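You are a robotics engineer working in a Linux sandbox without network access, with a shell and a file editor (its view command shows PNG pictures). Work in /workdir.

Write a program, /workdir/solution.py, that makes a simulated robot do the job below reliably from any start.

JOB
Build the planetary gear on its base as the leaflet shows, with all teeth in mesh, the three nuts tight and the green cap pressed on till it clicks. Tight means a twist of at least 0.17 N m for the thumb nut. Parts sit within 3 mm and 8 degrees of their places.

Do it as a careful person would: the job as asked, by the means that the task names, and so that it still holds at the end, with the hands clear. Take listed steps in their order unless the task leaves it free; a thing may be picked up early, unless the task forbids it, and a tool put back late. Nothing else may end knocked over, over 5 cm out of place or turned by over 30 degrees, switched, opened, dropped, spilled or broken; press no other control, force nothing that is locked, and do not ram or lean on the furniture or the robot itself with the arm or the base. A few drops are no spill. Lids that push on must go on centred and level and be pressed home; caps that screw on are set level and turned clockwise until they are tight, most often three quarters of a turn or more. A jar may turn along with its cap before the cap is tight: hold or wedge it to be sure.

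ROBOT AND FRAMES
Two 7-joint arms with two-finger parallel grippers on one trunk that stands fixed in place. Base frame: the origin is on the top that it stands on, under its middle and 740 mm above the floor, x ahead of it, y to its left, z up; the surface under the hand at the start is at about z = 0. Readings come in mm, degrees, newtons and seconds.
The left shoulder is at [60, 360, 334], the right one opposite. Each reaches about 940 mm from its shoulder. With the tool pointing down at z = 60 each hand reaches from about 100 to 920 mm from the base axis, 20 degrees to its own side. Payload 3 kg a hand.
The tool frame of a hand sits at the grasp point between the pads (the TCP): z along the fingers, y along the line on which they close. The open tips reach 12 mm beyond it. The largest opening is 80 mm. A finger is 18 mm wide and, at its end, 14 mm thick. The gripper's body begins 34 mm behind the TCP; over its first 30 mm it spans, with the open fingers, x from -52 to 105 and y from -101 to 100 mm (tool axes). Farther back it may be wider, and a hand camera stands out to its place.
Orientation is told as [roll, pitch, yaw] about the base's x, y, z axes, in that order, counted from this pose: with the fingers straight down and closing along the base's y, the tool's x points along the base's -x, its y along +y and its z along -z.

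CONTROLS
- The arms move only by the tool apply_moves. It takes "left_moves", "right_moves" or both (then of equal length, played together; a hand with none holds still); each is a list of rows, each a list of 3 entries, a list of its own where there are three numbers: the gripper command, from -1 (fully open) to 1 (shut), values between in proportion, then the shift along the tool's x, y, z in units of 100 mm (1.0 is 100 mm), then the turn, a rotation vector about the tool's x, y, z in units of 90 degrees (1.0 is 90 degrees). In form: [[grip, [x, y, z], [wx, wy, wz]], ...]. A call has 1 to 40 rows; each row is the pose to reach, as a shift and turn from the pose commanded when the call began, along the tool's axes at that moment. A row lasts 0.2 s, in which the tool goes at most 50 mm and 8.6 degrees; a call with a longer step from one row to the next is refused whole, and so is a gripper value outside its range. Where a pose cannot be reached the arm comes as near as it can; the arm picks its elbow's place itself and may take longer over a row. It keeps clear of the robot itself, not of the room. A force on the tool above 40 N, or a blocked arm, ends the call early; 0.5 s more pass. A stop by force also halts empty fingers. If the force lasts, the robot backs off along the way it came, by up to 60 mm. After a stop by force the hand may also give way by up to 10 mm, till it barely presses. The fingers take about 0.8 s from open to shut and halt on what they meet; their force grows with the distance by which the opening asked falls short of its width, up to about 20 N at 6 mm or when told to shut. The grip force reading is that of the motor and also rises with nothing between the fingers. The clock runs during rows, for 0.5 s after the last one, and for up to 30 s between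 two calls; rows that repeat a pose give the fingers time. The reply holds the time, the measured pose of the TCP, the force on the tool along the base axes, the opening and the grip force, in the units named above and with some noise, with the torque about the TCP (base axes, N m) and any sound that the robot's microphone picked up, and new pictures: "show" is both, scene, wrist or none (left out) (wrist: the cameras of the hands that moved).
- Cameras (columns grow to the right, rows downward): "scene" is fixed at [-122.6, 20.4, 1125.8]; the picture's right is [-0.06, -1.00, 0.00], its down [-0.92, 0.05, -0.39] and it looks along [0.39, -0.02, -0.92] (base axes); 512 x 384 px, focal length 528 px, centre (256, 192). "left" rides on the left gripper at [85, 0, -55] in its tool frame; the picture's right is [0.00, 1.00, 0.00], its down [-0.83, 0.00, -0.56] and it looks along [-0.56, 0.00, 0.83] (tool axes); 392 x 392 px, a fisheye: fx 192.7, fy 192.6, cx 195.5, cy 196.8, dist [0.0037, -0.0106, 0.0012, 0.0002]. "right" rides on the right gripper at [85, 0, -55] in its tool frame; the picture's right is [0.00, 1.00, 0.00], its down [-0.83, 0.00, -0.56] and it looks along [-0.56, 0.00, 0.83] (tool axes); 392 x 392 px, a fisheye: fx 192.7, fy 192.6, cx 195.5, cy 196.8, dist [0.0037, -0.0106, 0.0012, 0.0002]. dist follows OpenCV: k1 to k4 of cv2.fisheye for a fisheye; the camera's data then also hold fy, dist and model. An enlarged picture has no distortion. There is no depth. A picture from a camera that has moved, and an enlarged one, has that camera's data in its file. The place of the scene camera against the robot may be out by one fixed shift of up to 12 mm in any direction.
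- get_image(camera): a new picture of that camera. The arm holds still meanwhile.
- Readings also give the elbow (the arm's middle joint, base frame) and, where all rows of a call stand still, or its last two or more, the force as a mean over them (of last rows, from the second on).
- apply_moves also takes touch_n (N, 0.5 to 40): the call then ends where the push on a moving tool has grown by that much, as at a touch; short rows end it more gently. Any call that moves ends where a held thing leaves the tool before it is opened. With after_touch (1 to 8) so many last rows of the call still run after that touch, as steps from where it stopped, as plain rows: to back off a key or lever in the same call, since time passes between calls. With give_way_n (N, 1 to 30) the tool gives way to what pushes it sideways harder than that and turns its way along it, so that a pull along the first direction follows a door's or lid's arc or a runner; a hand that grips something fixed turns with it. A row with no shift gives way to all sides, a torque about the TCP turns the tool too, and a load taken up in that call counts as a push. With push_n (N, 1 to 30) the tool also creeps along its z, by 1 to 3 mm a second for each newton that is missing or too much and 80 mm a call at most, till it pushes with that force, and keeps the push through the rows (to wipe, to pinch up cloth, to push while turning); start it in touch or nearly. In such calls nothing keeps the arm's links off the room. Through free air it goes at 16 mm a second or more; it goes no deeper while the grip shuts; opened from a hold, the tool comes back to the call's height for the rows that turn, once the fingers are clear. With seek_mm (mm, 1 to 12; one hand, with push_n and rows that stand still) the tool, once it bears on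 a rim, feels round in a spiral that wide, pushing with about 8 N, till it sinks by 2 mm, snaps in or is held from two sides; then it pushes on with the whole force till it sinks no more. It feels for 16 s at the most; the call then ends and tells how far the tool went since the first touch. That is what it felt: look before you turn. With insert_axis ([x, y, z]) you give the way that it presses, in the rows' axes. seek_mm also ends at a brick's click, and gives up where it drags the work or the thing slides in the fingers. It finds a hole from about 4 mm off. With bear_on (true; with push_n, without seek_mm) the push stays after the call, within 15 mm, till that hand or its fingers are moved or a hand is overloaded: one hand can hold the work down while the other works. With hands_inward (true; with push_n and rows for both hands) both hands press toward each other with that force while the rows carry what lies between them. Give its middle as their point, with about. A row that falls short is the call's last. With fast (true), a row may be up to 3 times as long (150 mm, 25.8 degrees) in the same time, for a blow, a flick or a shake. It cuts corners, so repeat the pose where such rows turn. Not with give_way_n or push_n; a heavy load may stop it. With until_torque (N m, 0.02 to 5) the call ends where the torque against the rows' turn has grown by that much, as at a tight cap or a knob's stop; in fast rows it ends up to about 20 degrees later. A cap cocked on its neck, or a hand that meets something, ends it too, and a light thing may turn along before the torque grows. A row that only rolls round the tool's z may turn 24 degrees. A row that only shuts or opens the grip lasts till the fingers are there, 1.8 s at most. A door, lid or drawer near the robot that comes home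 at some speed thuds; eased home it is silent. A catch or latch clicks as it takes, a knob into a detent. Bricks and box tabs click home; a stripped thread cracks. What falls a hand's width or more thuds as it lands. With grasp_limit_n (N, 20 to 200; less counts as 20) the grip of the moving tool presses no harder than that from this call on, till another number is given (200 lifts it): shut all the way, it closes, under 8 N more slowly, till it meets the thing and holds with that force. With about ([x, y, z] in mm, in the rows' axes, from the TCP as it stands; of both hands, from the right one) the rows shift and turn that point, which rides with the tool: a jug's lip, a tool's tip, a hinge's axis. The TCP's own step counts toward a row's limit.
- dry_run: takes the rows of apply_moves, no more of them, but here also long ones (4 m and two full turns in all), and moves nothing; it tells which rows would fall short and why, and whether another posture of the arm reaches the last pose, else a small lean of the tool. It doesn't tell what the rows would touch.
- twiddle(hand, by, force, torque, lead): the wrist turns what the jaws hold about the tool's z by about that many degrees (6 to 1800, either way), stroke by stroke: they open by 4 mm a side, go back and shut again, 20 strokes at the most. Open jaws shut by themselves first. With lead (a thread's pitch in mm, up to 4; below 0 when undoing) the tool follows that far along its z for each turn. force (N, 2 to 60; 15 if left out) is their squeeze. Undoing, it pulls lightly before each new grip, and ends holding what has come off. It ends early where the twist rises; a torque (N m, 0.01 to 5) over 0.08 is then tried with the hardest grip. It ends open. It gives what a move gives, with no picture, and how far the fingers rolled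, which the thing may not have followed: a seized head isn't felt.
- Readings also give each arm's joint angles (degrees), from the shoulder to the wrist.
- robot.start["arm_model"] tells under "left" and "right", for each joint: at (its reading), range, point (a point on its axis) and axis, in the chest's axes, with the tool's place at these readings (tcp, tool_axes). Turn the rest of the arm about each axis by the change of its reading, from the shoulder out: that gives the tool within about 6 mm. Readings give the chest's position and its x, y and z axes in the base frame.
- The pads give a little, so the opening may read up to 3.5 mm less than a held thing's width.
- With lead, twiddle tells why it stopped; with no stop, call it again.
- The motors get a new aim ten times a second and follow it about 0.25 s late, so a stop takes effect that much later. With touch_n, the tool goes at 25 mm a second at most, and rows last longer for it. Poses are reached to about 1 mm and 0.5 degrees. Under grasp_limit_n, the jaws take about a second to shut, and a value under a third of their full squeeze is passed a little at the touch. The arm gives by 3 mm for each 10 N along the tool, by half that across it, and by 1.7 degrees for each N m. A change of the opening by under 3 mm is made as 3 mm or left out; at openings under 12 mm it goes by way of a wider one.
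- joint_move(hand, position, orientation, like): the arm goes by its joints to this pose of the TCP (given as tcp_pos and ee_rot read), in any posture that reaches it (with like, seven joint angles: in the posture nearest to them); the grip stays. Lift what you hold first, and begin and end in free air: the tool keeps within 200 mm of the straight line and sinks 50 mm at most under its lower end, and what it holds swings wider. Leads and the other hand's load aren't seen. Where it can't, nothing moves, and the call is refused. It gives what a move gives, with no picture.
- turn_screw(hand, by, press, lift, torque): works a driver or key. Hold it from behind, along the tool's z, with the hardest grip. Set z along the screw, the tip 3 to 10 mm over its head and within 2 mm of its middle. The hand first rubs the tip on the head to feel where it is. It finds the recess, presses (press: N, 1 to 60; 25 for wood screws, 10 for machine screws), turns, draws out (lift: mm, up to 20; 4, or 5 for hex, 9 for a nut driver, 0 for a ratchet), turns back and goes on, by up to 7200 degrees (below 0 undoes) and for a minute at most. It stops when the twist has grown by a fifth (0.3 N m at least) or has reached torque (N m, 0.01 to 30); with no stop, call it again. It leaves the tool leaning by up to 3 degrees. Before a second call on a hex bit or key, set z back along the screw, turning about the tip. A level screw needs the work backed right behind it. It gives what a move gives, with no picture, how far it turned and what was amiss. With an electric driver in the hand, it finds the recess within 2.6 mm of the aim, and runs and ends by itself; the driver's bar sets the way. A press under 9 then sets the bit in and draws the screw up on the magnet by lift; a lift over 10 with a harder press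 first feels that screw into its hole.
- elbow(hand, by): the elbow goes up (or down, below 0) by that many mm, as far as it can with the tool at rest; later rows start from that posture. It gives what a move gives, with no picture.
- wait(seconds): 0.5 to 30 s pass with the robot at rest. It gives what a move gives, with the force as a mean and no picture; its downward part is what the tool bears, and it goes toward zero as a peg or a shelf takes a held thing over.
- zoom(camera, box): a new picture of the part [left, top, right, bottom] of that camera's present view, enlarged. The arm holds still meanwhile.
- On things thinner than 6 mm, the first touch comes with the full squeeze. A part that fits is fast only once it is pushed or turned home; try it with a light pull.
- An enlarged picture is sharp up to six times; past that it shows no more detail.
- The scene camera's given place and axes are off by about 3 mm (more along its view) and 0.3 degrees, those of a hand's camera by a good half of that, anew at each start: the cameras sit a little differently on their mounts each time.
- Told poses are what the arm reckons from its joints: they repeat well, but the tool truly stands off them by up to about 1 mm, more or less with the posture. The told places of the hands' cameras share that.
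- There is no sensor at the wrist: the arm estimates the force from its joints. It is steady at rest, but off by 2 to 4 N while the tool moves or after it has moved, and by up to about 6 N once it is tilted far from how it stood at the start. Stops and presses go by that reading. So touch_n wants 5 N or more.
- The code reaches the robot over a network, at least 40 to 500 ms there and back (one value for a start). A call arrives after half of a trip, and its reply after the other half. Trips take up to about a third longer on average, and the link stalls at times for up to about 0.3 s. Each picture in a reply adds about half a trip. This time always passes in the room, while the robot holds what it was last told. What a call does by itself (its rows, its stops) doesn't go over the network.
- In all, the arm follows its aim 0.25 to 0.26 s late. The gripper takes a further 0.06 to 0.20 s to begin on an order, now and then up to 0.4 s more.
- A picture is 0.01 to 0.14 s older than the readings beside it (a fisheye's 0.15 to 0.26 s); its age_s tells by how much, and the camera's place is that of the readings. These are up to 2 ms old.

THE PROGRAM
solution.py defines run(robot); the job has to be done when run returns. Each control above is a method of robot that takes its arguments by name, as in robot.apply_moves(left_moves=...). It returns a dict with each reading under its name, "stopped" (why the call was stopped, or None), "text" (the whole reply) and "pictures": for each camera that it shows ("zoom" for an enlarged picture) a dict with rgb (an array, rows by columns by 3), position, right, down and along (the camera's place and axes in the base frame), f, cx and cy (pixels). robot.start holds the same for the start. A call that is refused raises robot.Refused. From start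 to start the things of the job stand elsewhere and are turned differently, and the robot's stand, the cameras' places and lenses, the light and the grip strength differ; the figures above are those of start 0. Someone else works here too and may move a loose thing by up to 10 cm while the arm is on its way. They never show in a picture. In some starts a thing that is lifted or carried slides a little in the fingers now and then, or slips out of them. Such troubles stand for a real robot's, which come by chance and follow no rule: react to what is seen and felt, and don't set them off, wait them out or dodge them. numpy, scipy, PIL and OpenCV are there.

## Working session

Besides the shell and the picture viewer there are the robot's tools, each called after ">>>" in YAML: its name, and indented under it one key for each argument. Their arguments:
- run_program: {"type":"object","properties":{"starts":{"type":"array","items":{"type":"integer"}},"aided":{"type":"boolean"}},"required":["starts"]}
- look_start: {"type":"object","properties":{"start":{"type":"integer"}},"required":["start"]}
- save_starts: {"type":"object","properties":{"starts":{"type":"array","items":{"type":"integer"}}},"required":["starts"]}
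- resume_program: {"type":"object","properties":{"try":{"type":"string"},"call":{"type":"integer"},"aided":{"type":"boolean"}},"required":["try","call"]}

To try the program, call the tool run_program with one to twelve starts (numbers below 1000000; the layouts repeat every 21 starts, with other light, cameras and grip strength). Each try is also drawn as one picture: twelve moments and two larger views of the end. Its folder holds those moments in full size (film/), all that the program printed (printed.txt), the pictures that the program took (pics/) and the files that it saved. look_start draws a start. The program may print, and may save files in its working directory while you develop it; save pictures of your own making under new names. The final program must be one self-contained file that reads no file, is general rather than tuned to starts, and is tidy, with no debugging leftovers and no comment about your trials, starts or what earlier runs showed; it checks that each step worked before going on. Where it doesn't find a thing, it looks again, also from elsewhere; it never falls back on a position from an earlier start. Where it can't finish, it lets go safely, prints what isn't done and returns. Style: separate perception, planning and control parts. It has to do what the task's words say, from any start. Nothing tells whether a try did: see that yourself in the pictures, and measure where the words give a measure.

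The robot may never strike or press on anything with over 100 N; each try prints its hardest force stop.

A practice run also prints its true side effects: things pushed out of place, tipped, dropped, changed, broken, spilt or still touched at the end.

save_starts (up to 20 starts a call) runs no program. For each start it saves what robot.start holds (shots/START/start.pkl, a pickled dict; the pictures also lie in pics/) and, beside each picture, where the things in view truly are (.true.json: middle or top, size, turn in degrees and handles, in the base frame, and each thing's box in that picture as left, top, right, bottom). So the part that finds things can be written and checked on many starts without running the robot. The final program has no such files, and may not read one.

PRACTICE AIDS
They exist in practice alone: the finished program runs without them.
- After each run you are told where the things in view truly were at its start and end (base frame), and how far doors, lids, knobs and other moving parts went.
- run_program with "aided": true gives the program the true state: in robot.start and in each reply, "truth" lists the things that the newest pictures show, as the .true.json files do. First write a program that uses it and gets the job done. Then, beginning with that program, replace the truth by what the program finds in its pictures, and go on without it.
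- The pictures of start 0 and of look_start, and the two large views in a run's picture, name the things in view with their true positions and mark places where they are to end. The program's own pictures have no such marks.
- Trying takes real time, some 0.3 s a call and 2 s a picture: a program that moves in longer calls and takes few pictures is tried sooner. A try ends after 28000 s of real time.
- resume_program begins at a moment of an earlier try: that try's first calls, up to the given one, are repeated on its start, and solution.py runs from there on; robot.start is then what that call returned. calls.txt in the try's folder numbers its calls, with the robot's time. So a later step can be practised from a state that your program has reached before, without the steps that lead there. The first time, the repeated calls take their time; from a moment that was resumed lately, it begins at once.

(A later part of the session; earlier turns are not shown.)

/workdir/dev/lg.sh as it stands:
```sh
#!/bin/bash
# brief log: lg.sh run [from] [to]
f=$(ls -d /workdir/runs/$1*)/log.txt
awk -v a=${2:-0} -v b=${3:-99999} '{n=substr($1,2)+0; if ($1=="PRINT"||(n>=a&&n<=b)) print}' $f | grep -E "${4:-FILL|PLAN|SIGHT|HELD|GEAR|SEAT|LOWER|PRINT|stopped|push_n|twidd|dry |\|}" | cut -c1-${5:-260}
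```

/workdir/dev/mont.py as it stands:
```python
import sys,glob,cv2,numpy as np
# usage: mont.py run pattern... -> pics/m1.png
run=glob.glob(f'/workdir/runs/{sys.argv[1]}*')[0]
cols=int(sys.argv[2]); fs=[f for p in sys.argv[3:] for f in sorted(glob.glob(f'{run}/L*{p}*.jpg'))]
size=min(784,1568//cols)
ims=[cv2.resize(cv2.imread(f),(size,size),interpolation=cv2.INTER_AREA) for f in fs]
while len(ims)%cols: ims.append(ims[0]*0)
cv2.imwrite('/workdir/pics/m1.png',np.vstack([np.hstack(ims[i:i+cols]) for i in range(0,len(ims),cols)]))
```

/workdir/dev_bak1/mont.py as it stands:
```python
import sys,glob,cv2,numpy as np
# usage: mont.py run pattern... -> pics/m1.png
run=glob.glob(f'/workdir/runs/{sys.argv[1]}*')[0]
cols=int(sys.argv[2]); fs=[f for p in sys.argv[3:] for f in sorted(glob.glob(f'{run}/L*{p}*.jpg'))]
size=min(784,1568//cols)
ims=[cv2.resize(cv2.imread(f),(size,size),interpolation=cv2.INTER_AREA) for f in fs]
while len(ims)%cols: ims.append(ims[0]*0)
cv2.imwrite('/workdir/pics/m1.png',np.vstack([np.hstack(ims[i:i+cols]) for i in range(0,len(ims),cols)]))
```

View /workdir/runs/016_start13/film.png

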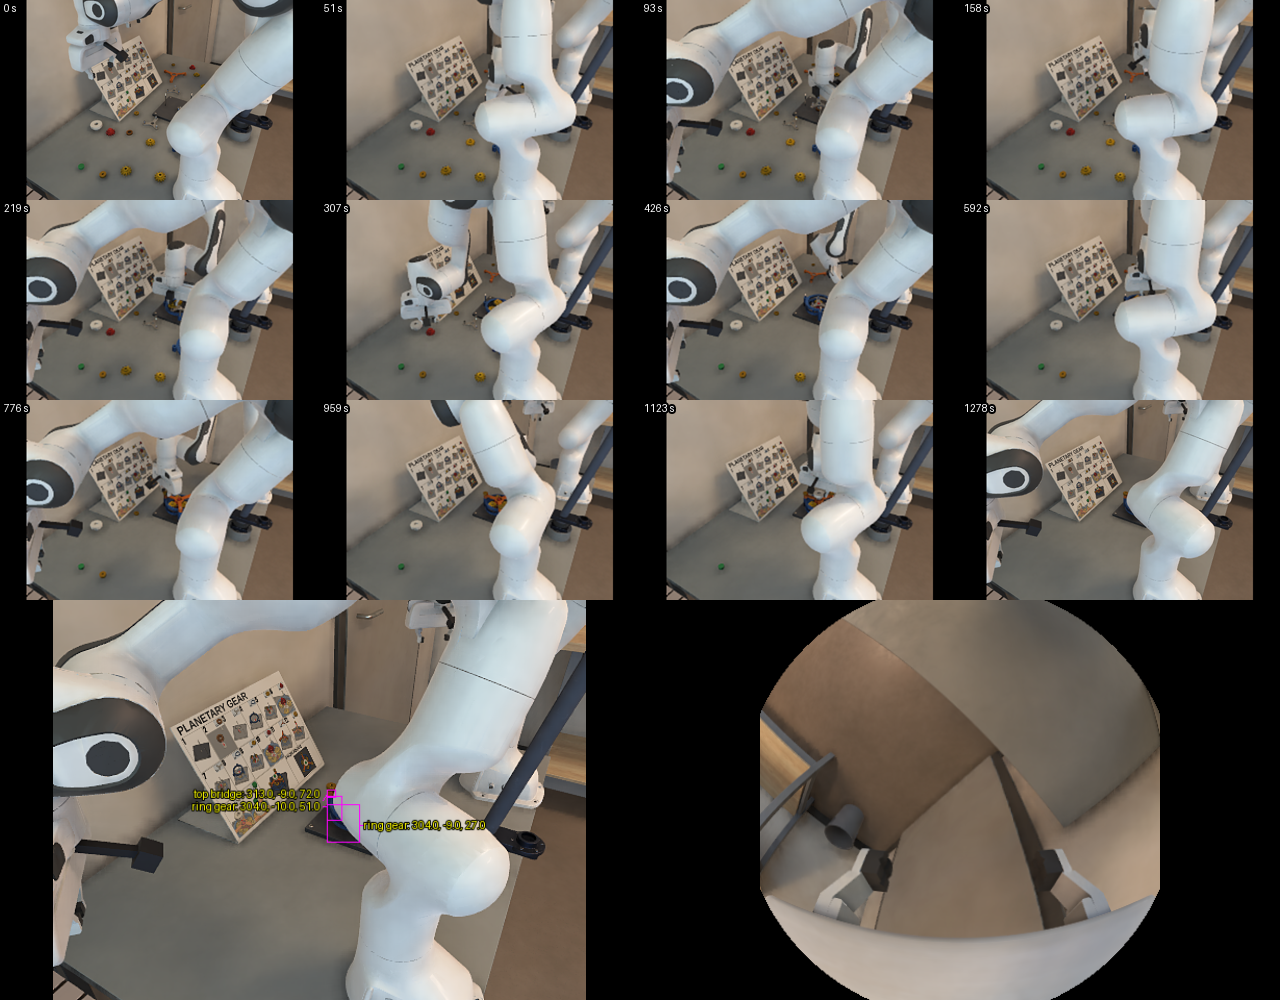

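```bash
cd /workdir; dev/lg.sh 016_start13 621 669 "." 200 | grep -v "zoom\|get_image" | sed 's/stops so far.*//' | head -70; echo; dev/lg.sh 016_start13 0 410 "FILL|HELD|LOWER|\|.*\||seek" 240 | sed 's/stops so far.*//' | head -90
```

```text
PRINT Trouble: the wheel does not go into its place.
[621 1194]    HELD wheel 0.89  shift [-0.44  0.03  0.  ] turn [ 0.01 -0.45 -0.  ]
[621 1194] GEAR cpu 0.5 base 0.00 [294.16  -9.35   2.34] yaw -0.40 tilt 0.16 moved [-0.62  0.05  0.34]
[621 1194]        ring 1 0.65 (0.8,0.6) 0.1 | carrier 2 0.86 (2.0,0.1) -0.6 | ring 2 0.73 (1.4,0.0) -0.1 | p2a 0.90 (2.0,0.4) 1.1 | p2b 0.93 (2.3,0.0) 0.7 | sun 2 0.84 (2.4,-0.0) 1.0 | bridge 0.92 (0.
[621 1194] SEAT [296.65  -9.24 102.84] [ -0.09   0.35 -39.25]
[622 1196]   apply l 2  [296.8, -9.8, 114.7] [-0.3, 0.2, -39.4] F [-1.8, 0.1, -1.3] T [-0.1, -0.02, 0.09] o 51.3 q [-5, 14, 58, 148, -26, 27, 36]  
[623 1198]   apply l 2  [296.5, -9.6, 110.5] [-0.1, 0.6, -39.1] F [-2.9, 0.1, -0.3] T [-0.08, -0.06, 0.05] o 51.3 q [-4, 15, 56, 148, -27, 27, 38]  
[624 1200]   apply l 6 {'touch_n': 5.0} [296.3, -9.9, 108.9] [-0.2, 0.5, -39.1] F [-2.0, 0.5, -1.3] T [-0.19, 0.0, -0.01] o 51.3 q [-3, 15, 56, 148, -28, 27, 38] stopped in row 5 (left hand): the forc
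[624 1200] LOWER short 6.06 off [-0.35 -0.66  6.06]
[625 1201]   apply l 1  [296.5, -9.2, 114.0] [-0.2, 0.5, -39.1] F [-0.9, -0.1, -0.8] T [-0.06, 0.04, -0.09] o 51.3 q [-5, 14, 58, 148, -26, 27, 36]  
[625 1201] SEAT [296.65  -9.24 102.84] [ -0.09   0.35 -19.25]
[626 1203]   apply l 7  [296.4, -9.4, 114.3] [0.0, 0.4, -19.4] F [-1.5, 0.0, -2.1] T [-0.03, 0.08, 0.06] o 51.3 q [0, 12, 54, 148, -22, 26, 54]  
[627 1204]   apply l 2  [296.4, -9.4, 110.8] [0.0, 0.4, -19.5] F [-0.9, 0.0, -0.8] T [-0.16, 0.14, 0.13] o 51.3 q [1, 13, 53, 148, -23, 26, 54]  
[628 1206]   apply l 6 {'touch_n': 5.0} [296.4, -9.4, 108.4] [0.0, 0.4, -19.5] F [-1.9, 0.0, -0.5] T [-0.01, 0.1, 0.0] o 51.3 q [1, 13, 52, 148, -24, 26, 55] stopped in row 4 (left hand): the force on
[628 1206] LOWER short 5.56 off [-0.25 -0.16  5.56]
[629 1207]   apply l 1  [297.1, -8.6, 114.2] [-0.1, 0.4, -19.0] F [-1.8, -0.5, -2.0] T [-0.08, -0.02, -0.12] o 51.3 q [0, 12, 54, 148, -22, 26, 54]  
[629 1207] SEAT [296.65  -9.24 102.84] [ -0.09   0.35 -59.25]
[630 1211]   apply l 14  [297.0, -9.9, 114.9] [-0.1, 0.4, -59.1] F [-1.4, -0.7, -0.9] T [-0.03, -0.03, 0.03] o 51.3 q [-7, 15, 60, 148, -28, 28, 18]  
[631 1212]   apply l 3  [296.6, -9.2, 110.9] [-0.1, 0.4, -59.1] F [-1.9, 0.5, -1.1] T [-0.15, -0.07, 0.0] o 51.3 q [-6, 16, 58, 148, -29, 28, 19]  
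[632 1214]   apply l 6 {'touch_n': 5.0} [296.7, -9.3, 104.5] [-0.1, 0.4, -59.1] F [-1.6, -0.3, -1.5] T [-0.06, 0.02, 0.09] o 51.3 q [-4, 17, 56, 147, -32, 27, 21]  
[633 1215]   apply l 1 {'touch_n': 8.0} [296.3, -9.3, 103.6] [-0.1, 0.4, -59.1] F [-1.4, -0.7, -1.0] T [0.03, 0.0, 0.04] o 51.3 q [-4, 17, 56, 147, -32, 27, 21]  
[633 1215] LOWER short 0.76 off [-0.35 -0.06  0.76]
[634 1217]   apply l 1  [296.4, -9.2, 103.6] [-0.1, 0.4, -59.6] F [-1.8, 0.5, -0.7] T [-0.1, -0.02, 0.04] o 59.2 q [-4, 17, 56, 147, -32, 27, 21]  
[635 1218]   apply l 4  [296.7, -9.2, 130.8] [-0.1, 0.4, -59.5] F [-1.3, 1.0, -1.7] T [-0.26, 0.18, -0.06] o 59.2 q [-13, 12, 67, 148, -22, 30, 14]  
[637 1221]   apply l 8  [317.0, -48.4, 152.6] [-0.1, 0.0, -60.2] F [-2.2, 0.6, -0.9] T [-0.21, 0.06, 0.14] o 59.2 q [-8, 16, 64, 140, -25, 36, 15]  
[638 1221] GEAR cpu 0.8 base 0.56 [294.    -9.38   2.25] yaw -0.19 tilt 0.13 moved [-0.78  0.02  0.25]
[638 1221]        carrier 1 0.38 (0.2,0.2) -0.6 | ring 1 0.58 (1.0,0.6) 0.1 | p1a 0.86 (1.3,0.6) 0.8 | p1b 0.80 (1.6,0.3) 1.0 | carrier 2 0.77 (1.5,-0.4) -1.4 | ring 2 0.65 (1.6,-0.1) 0.0 | p2c 0.74 (
[638 1221] WALL 59.6 cpu 83
[638 1221] === FILL ['cap']
[640 1221] PLAN cap left cost 4.3 lean 0.0 [461.52 473.69  19.5 ] [417.  16.  20. -46.] -> [295.92  -9.15 115.45] [438. -57. 115.  17.]
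[642 1228]   apply l 19  [536.1, 430.3, 84.4] [-0.1, -0.2, -29.9] F [-0.6, 0.4, -0.8] T [-0.17, 0.1, 0.22] o 36.3 q [-48, 21, 36, 140, -29, 26, -18]  
[643 1228] SIGHT cap support 1.00 [461.93 474.44   0.  ] yaw -0.0 tilt 0.0 moved [0.41 0.75 0.  ]
[645 1228] PLAN cap left cost 4.3 lean 0.0 [461.93 474.44  19.5 ] [418.  16.  20. -46.] -> [295.92  -9.15 115.45] [438. -57. 115.  17.]
[646 1232]   apply l 9  [462.9, 474.3, 52.8] [-0.1, -0.2, -29.9] F [-2.0, -0.8, 0.0] T [0.14, -0.02, 0.07] o 36.3 q [-54, 20, 31, 150, -36, 16, -20]  
[647 1234]   apply l 2  [462.4, 474.2, 42.5] [-0.1, -0.2, -29.9] F [-0.3, 0.0, 0.1] T [0.0, 0.18, 0.11] o 36.3 q [-52, 21, 28, 149, -38, 15, -18]  
[648 1236]   apply l 5 {'touch_n': 8.0} [462.9, 474.0, 19.4] [-0.1, -0.2, -29.9] F [-1.8, 0.1, -1.1] T [-0.15, 0.05, 0.09] o 36.3 q [-46, 25, 22, 147, -44, 13, -13]  
[649 1237]   apply l 2  [462.8, 474.1, 19.5] [0.1, 0.2, -29.9] F [-0.8, 0.3, -0.3] T [-0.11, 0.12, 0.06] o 20.8 q [-46, 25, 21, 147, -44, 13, -13]  
[650 1242]   apply l 22  [296.5, -9.4, 141.3] [0.0, 0.1, -40.2] F [-1.2, 0.7, -0.2] T [-0.34, -0.04, 0.02] o 20.8 q [-12, 6, 68, 149, -12, 29, 26]  
[651 1243]   apply l 1  [296.3, -9.4, 135.9] [-0.1, 0.1, -40.3] F [-1.7, 0.5, -1.2] T [-0.27, -0.27, -0.16] o 20.8 q [-10, 8, 65, 149, -15, 29, 28]  
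[652 1243]    HELD cap 0.98  shift [-0.36 -0.06 -0.04] turn [-0.    0.04 -0.  ]
[652 1243] GEAR cpu 0.5 base 0.00 [293.79  -9.34   1.8 ] yaw -0.29 tilt 0.14 moved [-0.27 -0.03 -0.2 ]
[652 1243]        ring 1 0.72 (1.0,0.5) 0.1 | ring 2 0.71 (1.5,-0.1) 0.0 | p2a 0.87 (2.2,0.6) 0.3 | p2b 0.88 (2.7,0.1) 0.0 | bridge 0.95 (0.7,0.1) 0.2 | wheel 0.81 (1.7,0.4) 1.2
[652 1243] SEAT [296.05  -9.27 114.96] [  0.1    0.16 -40.09]
[653 1246]   apply l 2  [295.5, -9.8, 125.8] [0.0, 0.1, -40.3] F [-1.6, 0.1, -0.3] T [-0.14, -0.16, 0.02] o 20.8 q [-7, 11, 61, 149, -20, 28, 32]  
[654 1247]   apply l 2  [296.8, -9.1, 122.9] [0.0, 0.1, -40.2] F [-0.7, -0.2, -0.9] T [-0.14, -0.05, 0.1] o 20.8 q [-6, 12, 60, 148, -22, 28, 33]  
[655 1249]   apply l 7 {'touch_n': 5.0} [295.6, -9.2, 115.4] [0.0, 0.1, -40.2] F [-1.6, -0.6, -1.8] T [0.02, -0.12, 0.04] o 20.8 q [-4, 13, 57, 148, -25, 27, 35]  
[656 1250]   apply l 1 {'touch_n': 8.0} [295.6, -9.2, 115.4] [0.0, 0.1, -40.2] F [-1.6, -0.7, -1.8] T [0.01, -0.09, 0.05] o 20.8 q [-4, 13, 57, 148, -25, 27, 35]  
[656 1250] LOWER short 0.44 off [-0.45  0.07  0.44]
[657 1252]   apply l 1  [295.5, -9.3, 115.4] [0.4, -0.1, -40.2] F [-0.9, -0.9, -0.7] T [0.06, 0.05, 0.05] o 28.9 q [-3, 13, 57, 148, -25, 27, 36]  
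[658 1253]   apply l 4  [295.3, -9.2, 143.2] [0.4, 0.0, -40.2] F [-1.9, -0.3, -0.1] T [-0.15, -0.08, -0.02] o 28.9 q [-14, 6, 70, 149, -12, 30, 26]  
[659 1254]   apply l 1  [295.0, -8.4, 144.9] [0.4, 0.0, -40.2] F [-1.6, -0.7, -0.2] T [-0.07, -0.05, -0.06] o 0.0 q [-15, 5, 71, 149, -11, 30, 25]  
[660 1256]   apply l 3  [295.0, -8.8, 132.8] [0.0, 0.2, -40.2] F [-2.2, -1.3, -0.7] T [-0.03, -0.11, 0.07] o 0.0 q [-11, 9, 66, 149, -18, 28, 30]  
[661 1258]   apply l 7 {'touch_n': 6.0} [295.7, -9.4, 123.3] [0.0, 0.2, -40.2] F [-1.9, -0.2, 0.3] T [-0.08, -0.15, -0.03] o 0.0 q [-7, 12, 61, 148, -22, 28, 33] stopped in row 7 (left hand): the forc
[662 1262]   apply l 15 {'push_n': 29.0} [296.1, -10.9, 122.9] [0.1, 0.0, -39.8] F [-4.3, 4.4, 28.4] T [0.18, -0.01, 0.04] o 0.0 q [-6, 12, 60, 148, -23, 28, 34]  
[663 1264]   apply l 6  [294.5, -9.1, 144.5] [0.0, 0.1, -39.7] F [-2.3, 0.4, -1.2] T [-0.26, 0.01, -0.01] o 0.0 q [-14, 5, 70, 149, -10, 29, 25]  
[665 1267]   apply l 8  [328.7, -38.2, 151.8] [0.0, 0.0, -40.2] F [-1.1, 0.3, -1.8] T [-0.12, 0.16, 0.09] o 0.0 q [-7, 14, 61, 140, -22, 35, 31]  
[666 1267] GEAR cpu 0.8 base 0.64 [293.96  -9.25   2.09] yaw -0.07 tilt 0.02 moved [-0.09  0.06  0.09]
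[666 1267]        ring 1 0.59 (1.2,0.7) 0.1 | p1a 0.75 (1.3,0.2) -1.1 | p1b 0.72 (1.8,0.6) 0.7 | carrier 2 0.73 (1.6,-0.5) -1.5 | ring 2 0.62 (1.8,0.0) 0.0 | p2c 0.75 (2.4,-0.2) -1.5 | p2a 0.85 (2.4,0
[667 1270]   apply l 1  [328.6, -38.1, 151.8] [0.0, 0.0, -40.2] F [-1.1, 0.3, -1.8] T [-0.14, 0.14, 0.08] o 7.9 q [-7, 14, 61, 140, -22, 35, 31]  
[668 1272]   apply l 7  [328.8, -38.3, 200.4] [0.0, 0.0, -40.2] F [-1.2, 0.5, -1.6] T [-0.25, 0.02, 0.09] o 7.9 q [-16, 0, 72, 140, -1, 40, 16]  
[669 1278]   apply l 24  [345.0, 642.6, 299.4] [-0.3, 0.0, 45.1] F [-0.7, -0.2, -1.0] T [-0.15, 0.09, -0.06] o 7.9 q [-62, -24, 16, 148, 8, 56, -6]  
PRINT The gear is built.
[669 1278] WALL end 62.2

[10 33] === FILL ['bush']
[24 52]    HELD bush 0.92  shift [ 0.53 -0.03 -0.48] turn [ 0.02 -0.09 -0.  ]
[28 59] LOWER short 0.87 off [-0.06 -0.43  0.87]
[33 65] === FILL ['carrier 1']
[49 94]    HELD carrier 0.83  shift [ 0.16  0.14 -0.93] turn [-0.35 -0.5   0.14]
[52 100] LOWER short 1.37 off [ 0.16 -0.14  1.37]
[57 106] === FILL ['ring 1']
[74 138]    HELD ring 0.74  shift [0.16 0.2  0.32] turn [-0.21  0.09  0.58]
[78 149] LOWER short 0.66 off [ 0.18 -0.1   0.66]
[83 155]        bush 0.74 (0.7,-0.6) 0.0 | carrier 1 0.87 (0.6,0.2) 0.4 | ring 1 0.77 (0.8,0.3) -0.1
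[83 155] === FILL ['planet 1a', 'planet 1b', 'planet 1c']
[100 185]    HELD planet 0.94  shift [ 0.48  0.01 -0.01] turn [-0.11 -0.08  0.52]
[100 185]        bush 0.90 (0.9,-0.8) -0.0 | carrier 1 0.92 (0.8,0.2) 0.3 | ring 1 0.85 (0.9,-0.1) 0.1
[104 192] LOWER short 0.34 off [ 0.16 -0.26  0.34]
[109 198]        bush 0.57 (1.8,-0.5) 0.0 | carrier 1 0.82 (0.7,0.5) 0.5 | ring 1 0.74 (1.2,0.1) 0.3 | p1c 0.81 (1.0,0.3) 0.7
[109 198] === FILL ['planet 1a', 'planet 1b']
[123 217]    HELD planet 0.94  shift [ 0.27  0.17 -0.28] turn [-0.21 -0.07  0.63]
[127 224] LOWER short 0.78 off [-0.03  0.04  0.78]
[132 230]        bush 0.82 (1.1,-0.0) -0.0 | carrier 1 0.87 (0.8,0.6) 0.8 | ring 1 0.78 (0.8,0.6) 0.2 | p1c 0.96 (1.3,0.9) -0.4 | p1a 0.81 (0.6,1.1) -0.1
[132 230] === FILL ['planet 1b']
[148 264] === FILL ['planet 1b']
[162 284]    HELD planet 0.94  shift [ 0.18 -0.02 -0.24] turn [-0.11  0.05  0.45]
[162 284]        bush 1.00 (0.5,0.3) 0.0 | carrier 1 0.86 (0.6,0.7) 1.0 | ring 1 0.76 (0.6,1.0) 0.6 | p1c 0.83 (0.9,1.5) -0.1
[166 291] LOWER short 0.53 off [0.12 0.12 0.53]
[171 297]        bush 0.95 (1.8,-0.4) -0.0 | carrier 1 0.77 (0.3,0.3) 0.2 | ring 1 0.71 (-0.0,0.8) 0.1 | p1c 0.81 (0.3,0.9) -0.8 | p1a 0.85 (0.1,1.1) -0.6 | p1b 0.80 (0.5,0.3) 0.2
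[171 297] === FILL ['sun 1']
[185 318]    HELD sun 0.97  shift [-0.4  -0.02  0.11] turn [0.01 0.01 0.08]
[185 318]        bush 0.38 (1.7,-0.8) -0.0 | carrier 1 0.98 (-0.1,0.2) 0.2 | ring 1 0.82 (-0.4,0.4) 0.1 | p1c 0.91 (0.1,0.6) -1.2 | p1a 0.98 (-0.1,0.8) -0.6 | p1b 0.89 (0.3,0.1) -0.0
[189 326] LOWER short 0.46 off [0.11 0.31 0.46]
[194 332]        carrier 1 0.59 (-0.0,0.3) 1.0 | ring 1 0.74 (-0.0,0.8) 0.0 | p1c 0.83 (0.3,0.8) -1.1 | p1a 0.93 (0.1,1.1) -0.5 | p1b 0.77 (0.4,0.5) 1.0 | sun 1 0.74 (0.4,0.8) 0.5
[194 332] === FILL ['carrier 2']
[208 352]    HELD carrier 0.79  shift [ 0.22 -0.01 -1.15] turn [-0.11 -0.51 -0.29]
[208 352]        bush 1.00 (0.7,-0.1) -0.0 | carrier 1 0.94 (0.3,0.5) 0.3 | ring 1 0.80 (0.3,0.4) 0.1 | p1c 0.64 (0.5,0.7) -1.0 | p1a 0.83 (0.3,0.9) -0.4 | p1b 0.84 (0.6,0.3) 0.8 | sun 1 0.78 (0.9,0.3) 0.5
[211 358] LOWER short 0.61 off [ 0.36 -0.03  0.61]
[216 364]        carrier 1 0.65 (0.1,0.7) 0.9 | ring 1 0.71 (-0.1,0.5) 0.0 | p1c 0.78 (0.3,0.7) -1.0 | p1a 0.78 (0.1,0.8) -0.5 | p1b 0.80 (0.4,0.3) 0.8 | sun 1 0.63 (0.6,0.2) 0.5 | carrier 2 0.79 (0.8,-0.2) 0.2
[216 364] === FILL ['ring 2']
[232 396]    HELD ring 0.77  shift [-0.18 -0.18 -0.28] turn [-0.34 -0.23  0.27]
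[232 396]        bush 0.20 (0.9,0.4) 0.0 | ring 1 0.75 (-0.5,0.9) -0.1 | p1c 0.63 (-0.2,0.6) -1.0 | p1a 0.51 (0.3,0.7) 0.9 | p1b 0.82 (-0.1,0.5) 0.1 | sun 1 0.70 (1.0,0.3) -0.3 | carrier 2 0.73 (0.6,0.2) 0.7
[236 406] LOWER short 0.41 off [-0.5   0.01  0.41]
[241 412]        carrier 1 0.82 (-0.1,-0.0) 1.4 | ring 1 0.61 (-0.0,0.7) 0.1 | p1c 0.78 (0.3,0.7) -0.7 | p1a 0.85 (0.2,0.9) -0.5 | p1b 0.82 (0.4,0.2) 0.7 | sun 1 0.63 (0.8,0.3) 0.5 | carrier 2 0.85 (0.9,-0.1) 0.3 | ring 2 0.69 (0.4,-0.5) -0
[241 412] === FILL ['planet 2a', 'planet 2b', 'planet 2c']
[255 441] === FILL ['planet 2a', 'planet 2b', 'planet 2c']
[269 459]    HELD planet 0.95  shift [ 0.67 -0.06 -0.38] turn [-0.03 -0.08  0.3 ]
[269 459]        bush 0.94 (0.6,-0.3) 0.0 | carrier 1 1.00 (0.2,0.4) 0.2 | ring 1 0.85 (-0.1,0.6) -0.1 | p1c 0.94 (0.5,0.7) -0.7 | p1a 0.93 (0.3,0.9) -1.2 | p1b 1.00 (0.5,0.1) 1.6 | sun 1 0.88 (0.7,0.7) 0.8 | carrier 2 0.85 (0.9,-0.1) 0.1 |
[273 467] LOWER short 0.26 off [ 0.06 -0.57  0.26]
[278 473]        carrier 1 0.55 (-0.0,0.4) -0.2 | ring 1 0.67 (-0.1,0.6) -0.0 | p1c 0.65 (0.2,0.7) -0.9 | p1a 0.76 (0.2,0.8) 0.2 | p1b 0.76 (0.4,0.3) 0.5 | sun 1 0.63 (0.6,0.2) -0.3 | carrier 2 0.85 (0.8,-0.0) -0.5 | ring 2 0.72 (0.7,-0.3) 
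[278 473] === FILL ['planet 2a', 'planet 2b']
[292 505] === FILL ['planet 2a', 'planet 2b']
[306 527]    HELD planet 0.96  shift [ 0.44  0.04 -0.29] turn [-0.05 -0.02  0.53]
[306 527]        ring 1 0.71 (-0.2,0.5) 0.0 | p1a 0.90 (0.2,0.8) -0.0 | sun 1 0.95 (0.7,0.5) -0.8 | carrier 2 0.97 (0.9,-0.1) -0.4 | ring 2 0.77 (0.5,-0.4) -0.1 | p2c 1.00 (0.6,-0.5) 0.7
[310 534] LOWER short 0.47 off [-0.34  0.22  0.47]
[315 540]        carrier 1 0.70 (-0.2,0.2) 0.4 | ring 1 0.65 (0.0,0.5) -0.0 | p1c 0.69 (0.2,0.2) -1.3 | p1a 0.72 (0.2,0.8) 0.7 | p1b 0.84 (0.4,0.2) 0.5 | sun 1 0.65 (0.8,0.2) 0.1 | carrier 2 0.92 (1.1,0.2) -0.3 | ring 2 0.70 (0.7,-0.3) -0.1
[315 540] === FILL ['planet 2b']
[331 574] === FILL ['planet 2b']
[345 593]    HELD planet 0.93  shift [ 0.16 -0.06 -0.16] turn [-0.02  0.05  0.24]
[345 593]        bush 1.00 (0.1,-0.2) -0.0 | carrier 1 0.76 (-0.2,0.2) -0.3 | ring 1 0.84 (-0.0,0.5) -0.1 | p1c 0.60 (0.4,0.3) -1.0 | p1a 1.00 (0.2,0.7) 0.7 | p1b 0.81 (0.5,0.2) 0.5 | sun 1 0.81 (1.1,-0.3) -0.3 | carrier 2 0.91 (1.1,0.2) -0
[349 601] LOWER short 0.81 off [ 0.53 -0.19  0.81]
[354 606]        carrier 1 0.58 (-0.0,0.7) 0.7 | ring 1 0.61 (-0.1,0.5) -0.1 | p1c 0.66 (0.2,0.4) -1.0 | p1a 0.75 (0.2,0.5) 0.5 | p1b 0.74 (0.5,0.4) 0.6 | sun 1 0.61 (1.0,-0.1) -0.5 | carrier 2 0.77 (1.5,-0.0) -0.9 | ring 2 0.68 (0.6,-0.1) 
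[354 606] === FILL ['sun 2']
[370 636]    HELD sun 0.88  shift [ 0.3   0.05 -0.29] turn [-0.15 -0.07  0.09]
[370 636]        carrier 1 0.71 (0.0,-0.2) 1.4 | ring 1 0.74 (0.1,0.5) -0.1 | p1c 0.75 (0.2,0.6) -0.8 | p1a 0.85 (0.4,0.6) 0.3 | sun 1 0.77 (1.0,0.2) 0.4 | carrier 2 0.92 (1.5,0.3) -0.9 | ring 2 0.73 (0.6,-0.1) -0.1 | p2c 0.88 (0.9,-0.1) -0
[374 643] LOWER short 1.0 off [ 0.24 -0.34  1.  ]
[379 649]        carrier 1 0.81 (-0.2,-0.2) 0.6 | ring 1 0.63 (0.0,0.6) -0.0 | p1c 0.68 (0.3,0.5) -0.8 | p1a 0.80 (0.3,0.7) 0.4 | p1b 0.67 (0.7,-0.1) 0.8 | sun 1 0.67 (0.8,-0.1) 0.4 | carrier 2 0.73 (1.5,0.2) -0.3 | ring 2 0.70 (0.7,-0.1) -
[379 649] === FILL ['bridge']
[393 669]    HELD bridge 0.97  shift [ 0.38  0.18 -0.75] turn [-0.18 -0.22 -0.08]
[393 669]        ring 1 0.79 (0.0,0.4) -0.2 | p1c 0.32 (0.6,0.6) -0.1 | p1b 0.35 (0.7,-0.2) -0.4 | ring 2 0.80 (0.6,-0.3) -0.2 | p2c 0.73 (1.4,0.0) -1.4 | p2b 0.73 (1.7,0.7) 0.5 | sun 2 0.62 (1.7,-0.0) 1.6
[397 678] LOWER short 10.92 off [-0.13 -0.43 10.92]
[400 680]    HELD bridge 0.96  shift [ 0.43  0.24 -0.9 ] turn [-0.24 -0.32 -0.15]
[400 680]        ring 1 0.82 (0.0,0.4) -0.3 | p1c 0.33 (0.3,0.5) -0.3 | p1b 0.38 (0.8,-0.0) -1.5 | carrier 2 0.09 (1.3,0.4) -0.7 | ring 2 0.78 (0.6,-0.3) -0.2 | p2c 0.73 (1.4,0.0) -1.4 | p2b 0.73 (1.7,0.7) 0.4 | sun 2 0.59 (1.7,0.0) 1.2
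[404 689] LOWER short 0.48 off [-0.17 -0.2   0.48]
[409 695]        ring 1 0.59 (-0.0,0.6) -0.0 | p1c 0.77 (0.3,0.5) -0.5 | p1a 0.50 (0.7,0.7) -2.1 | p1b 0.70 (0.8,0.1) -0.3 | carrier 2 0.67 (1.8,0.9) -1.3 | ring 2 0.69 (0.7,-0.1) -0.1 | p2c 0.80 (1.2,-0.1) -1.1 | p2a 0.77 (1.4,0.7) 0.8 | p
[409 695] === FILL ['nut a', 'nut b', 'nut c']
```

```bash
cd /workdir; ls runs/016_start14/L*drop*jpg | xargs -n1 basename | tr '\n' ' '; python3 dev/mont.py 016_start14 3 0046 0048 0099 0133 0152 0170 0172 0292 0294 2>&1 | tail -1
```

```text
L0027_drop_planet.jpg L0029_drop_planet.jpg L0046_drop_nut.jpg L0048_drop_nut.jpg L0065_drop_sun.jpg L0067_drop_sun.jpg L0082_drop_bush.jpg L0084_drop_bush.jpg L0099_drop_cap.jpg L0101_drop_cap.jpg L0116_drop_planet.jpg L0118_drop_planet.jpg L0133_drop_nut.jpg L0135_drop_nut.jpg L0152_drop_sun.jpg L0154_drop_sun.jpg L0170_drop_wheel.jpg L0172_drop_wheel.jpg L0188_drop_planet.jpg L0190_drop_planet.jpg L0205_drop_nut.jpg L0207_drop_nut.jpg L0224_drop_planet.jpg L0226_drop_planet.jpg L0243_drop_carrier.jpg L0245_drop_carrier.jpg L0259_drop_planet.jpg L0261_drop_planet.jpg L0275_drop_planet.jpg L0277_drop_planet.jpg L0292_drop_bridge.jpg L0294_drop_bridge.jpg L0312_drop_carrier.jpg L0314_drop_carrier.jpg L0329_drop_ring.jpg L0331_drop_ring.jpg 
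```

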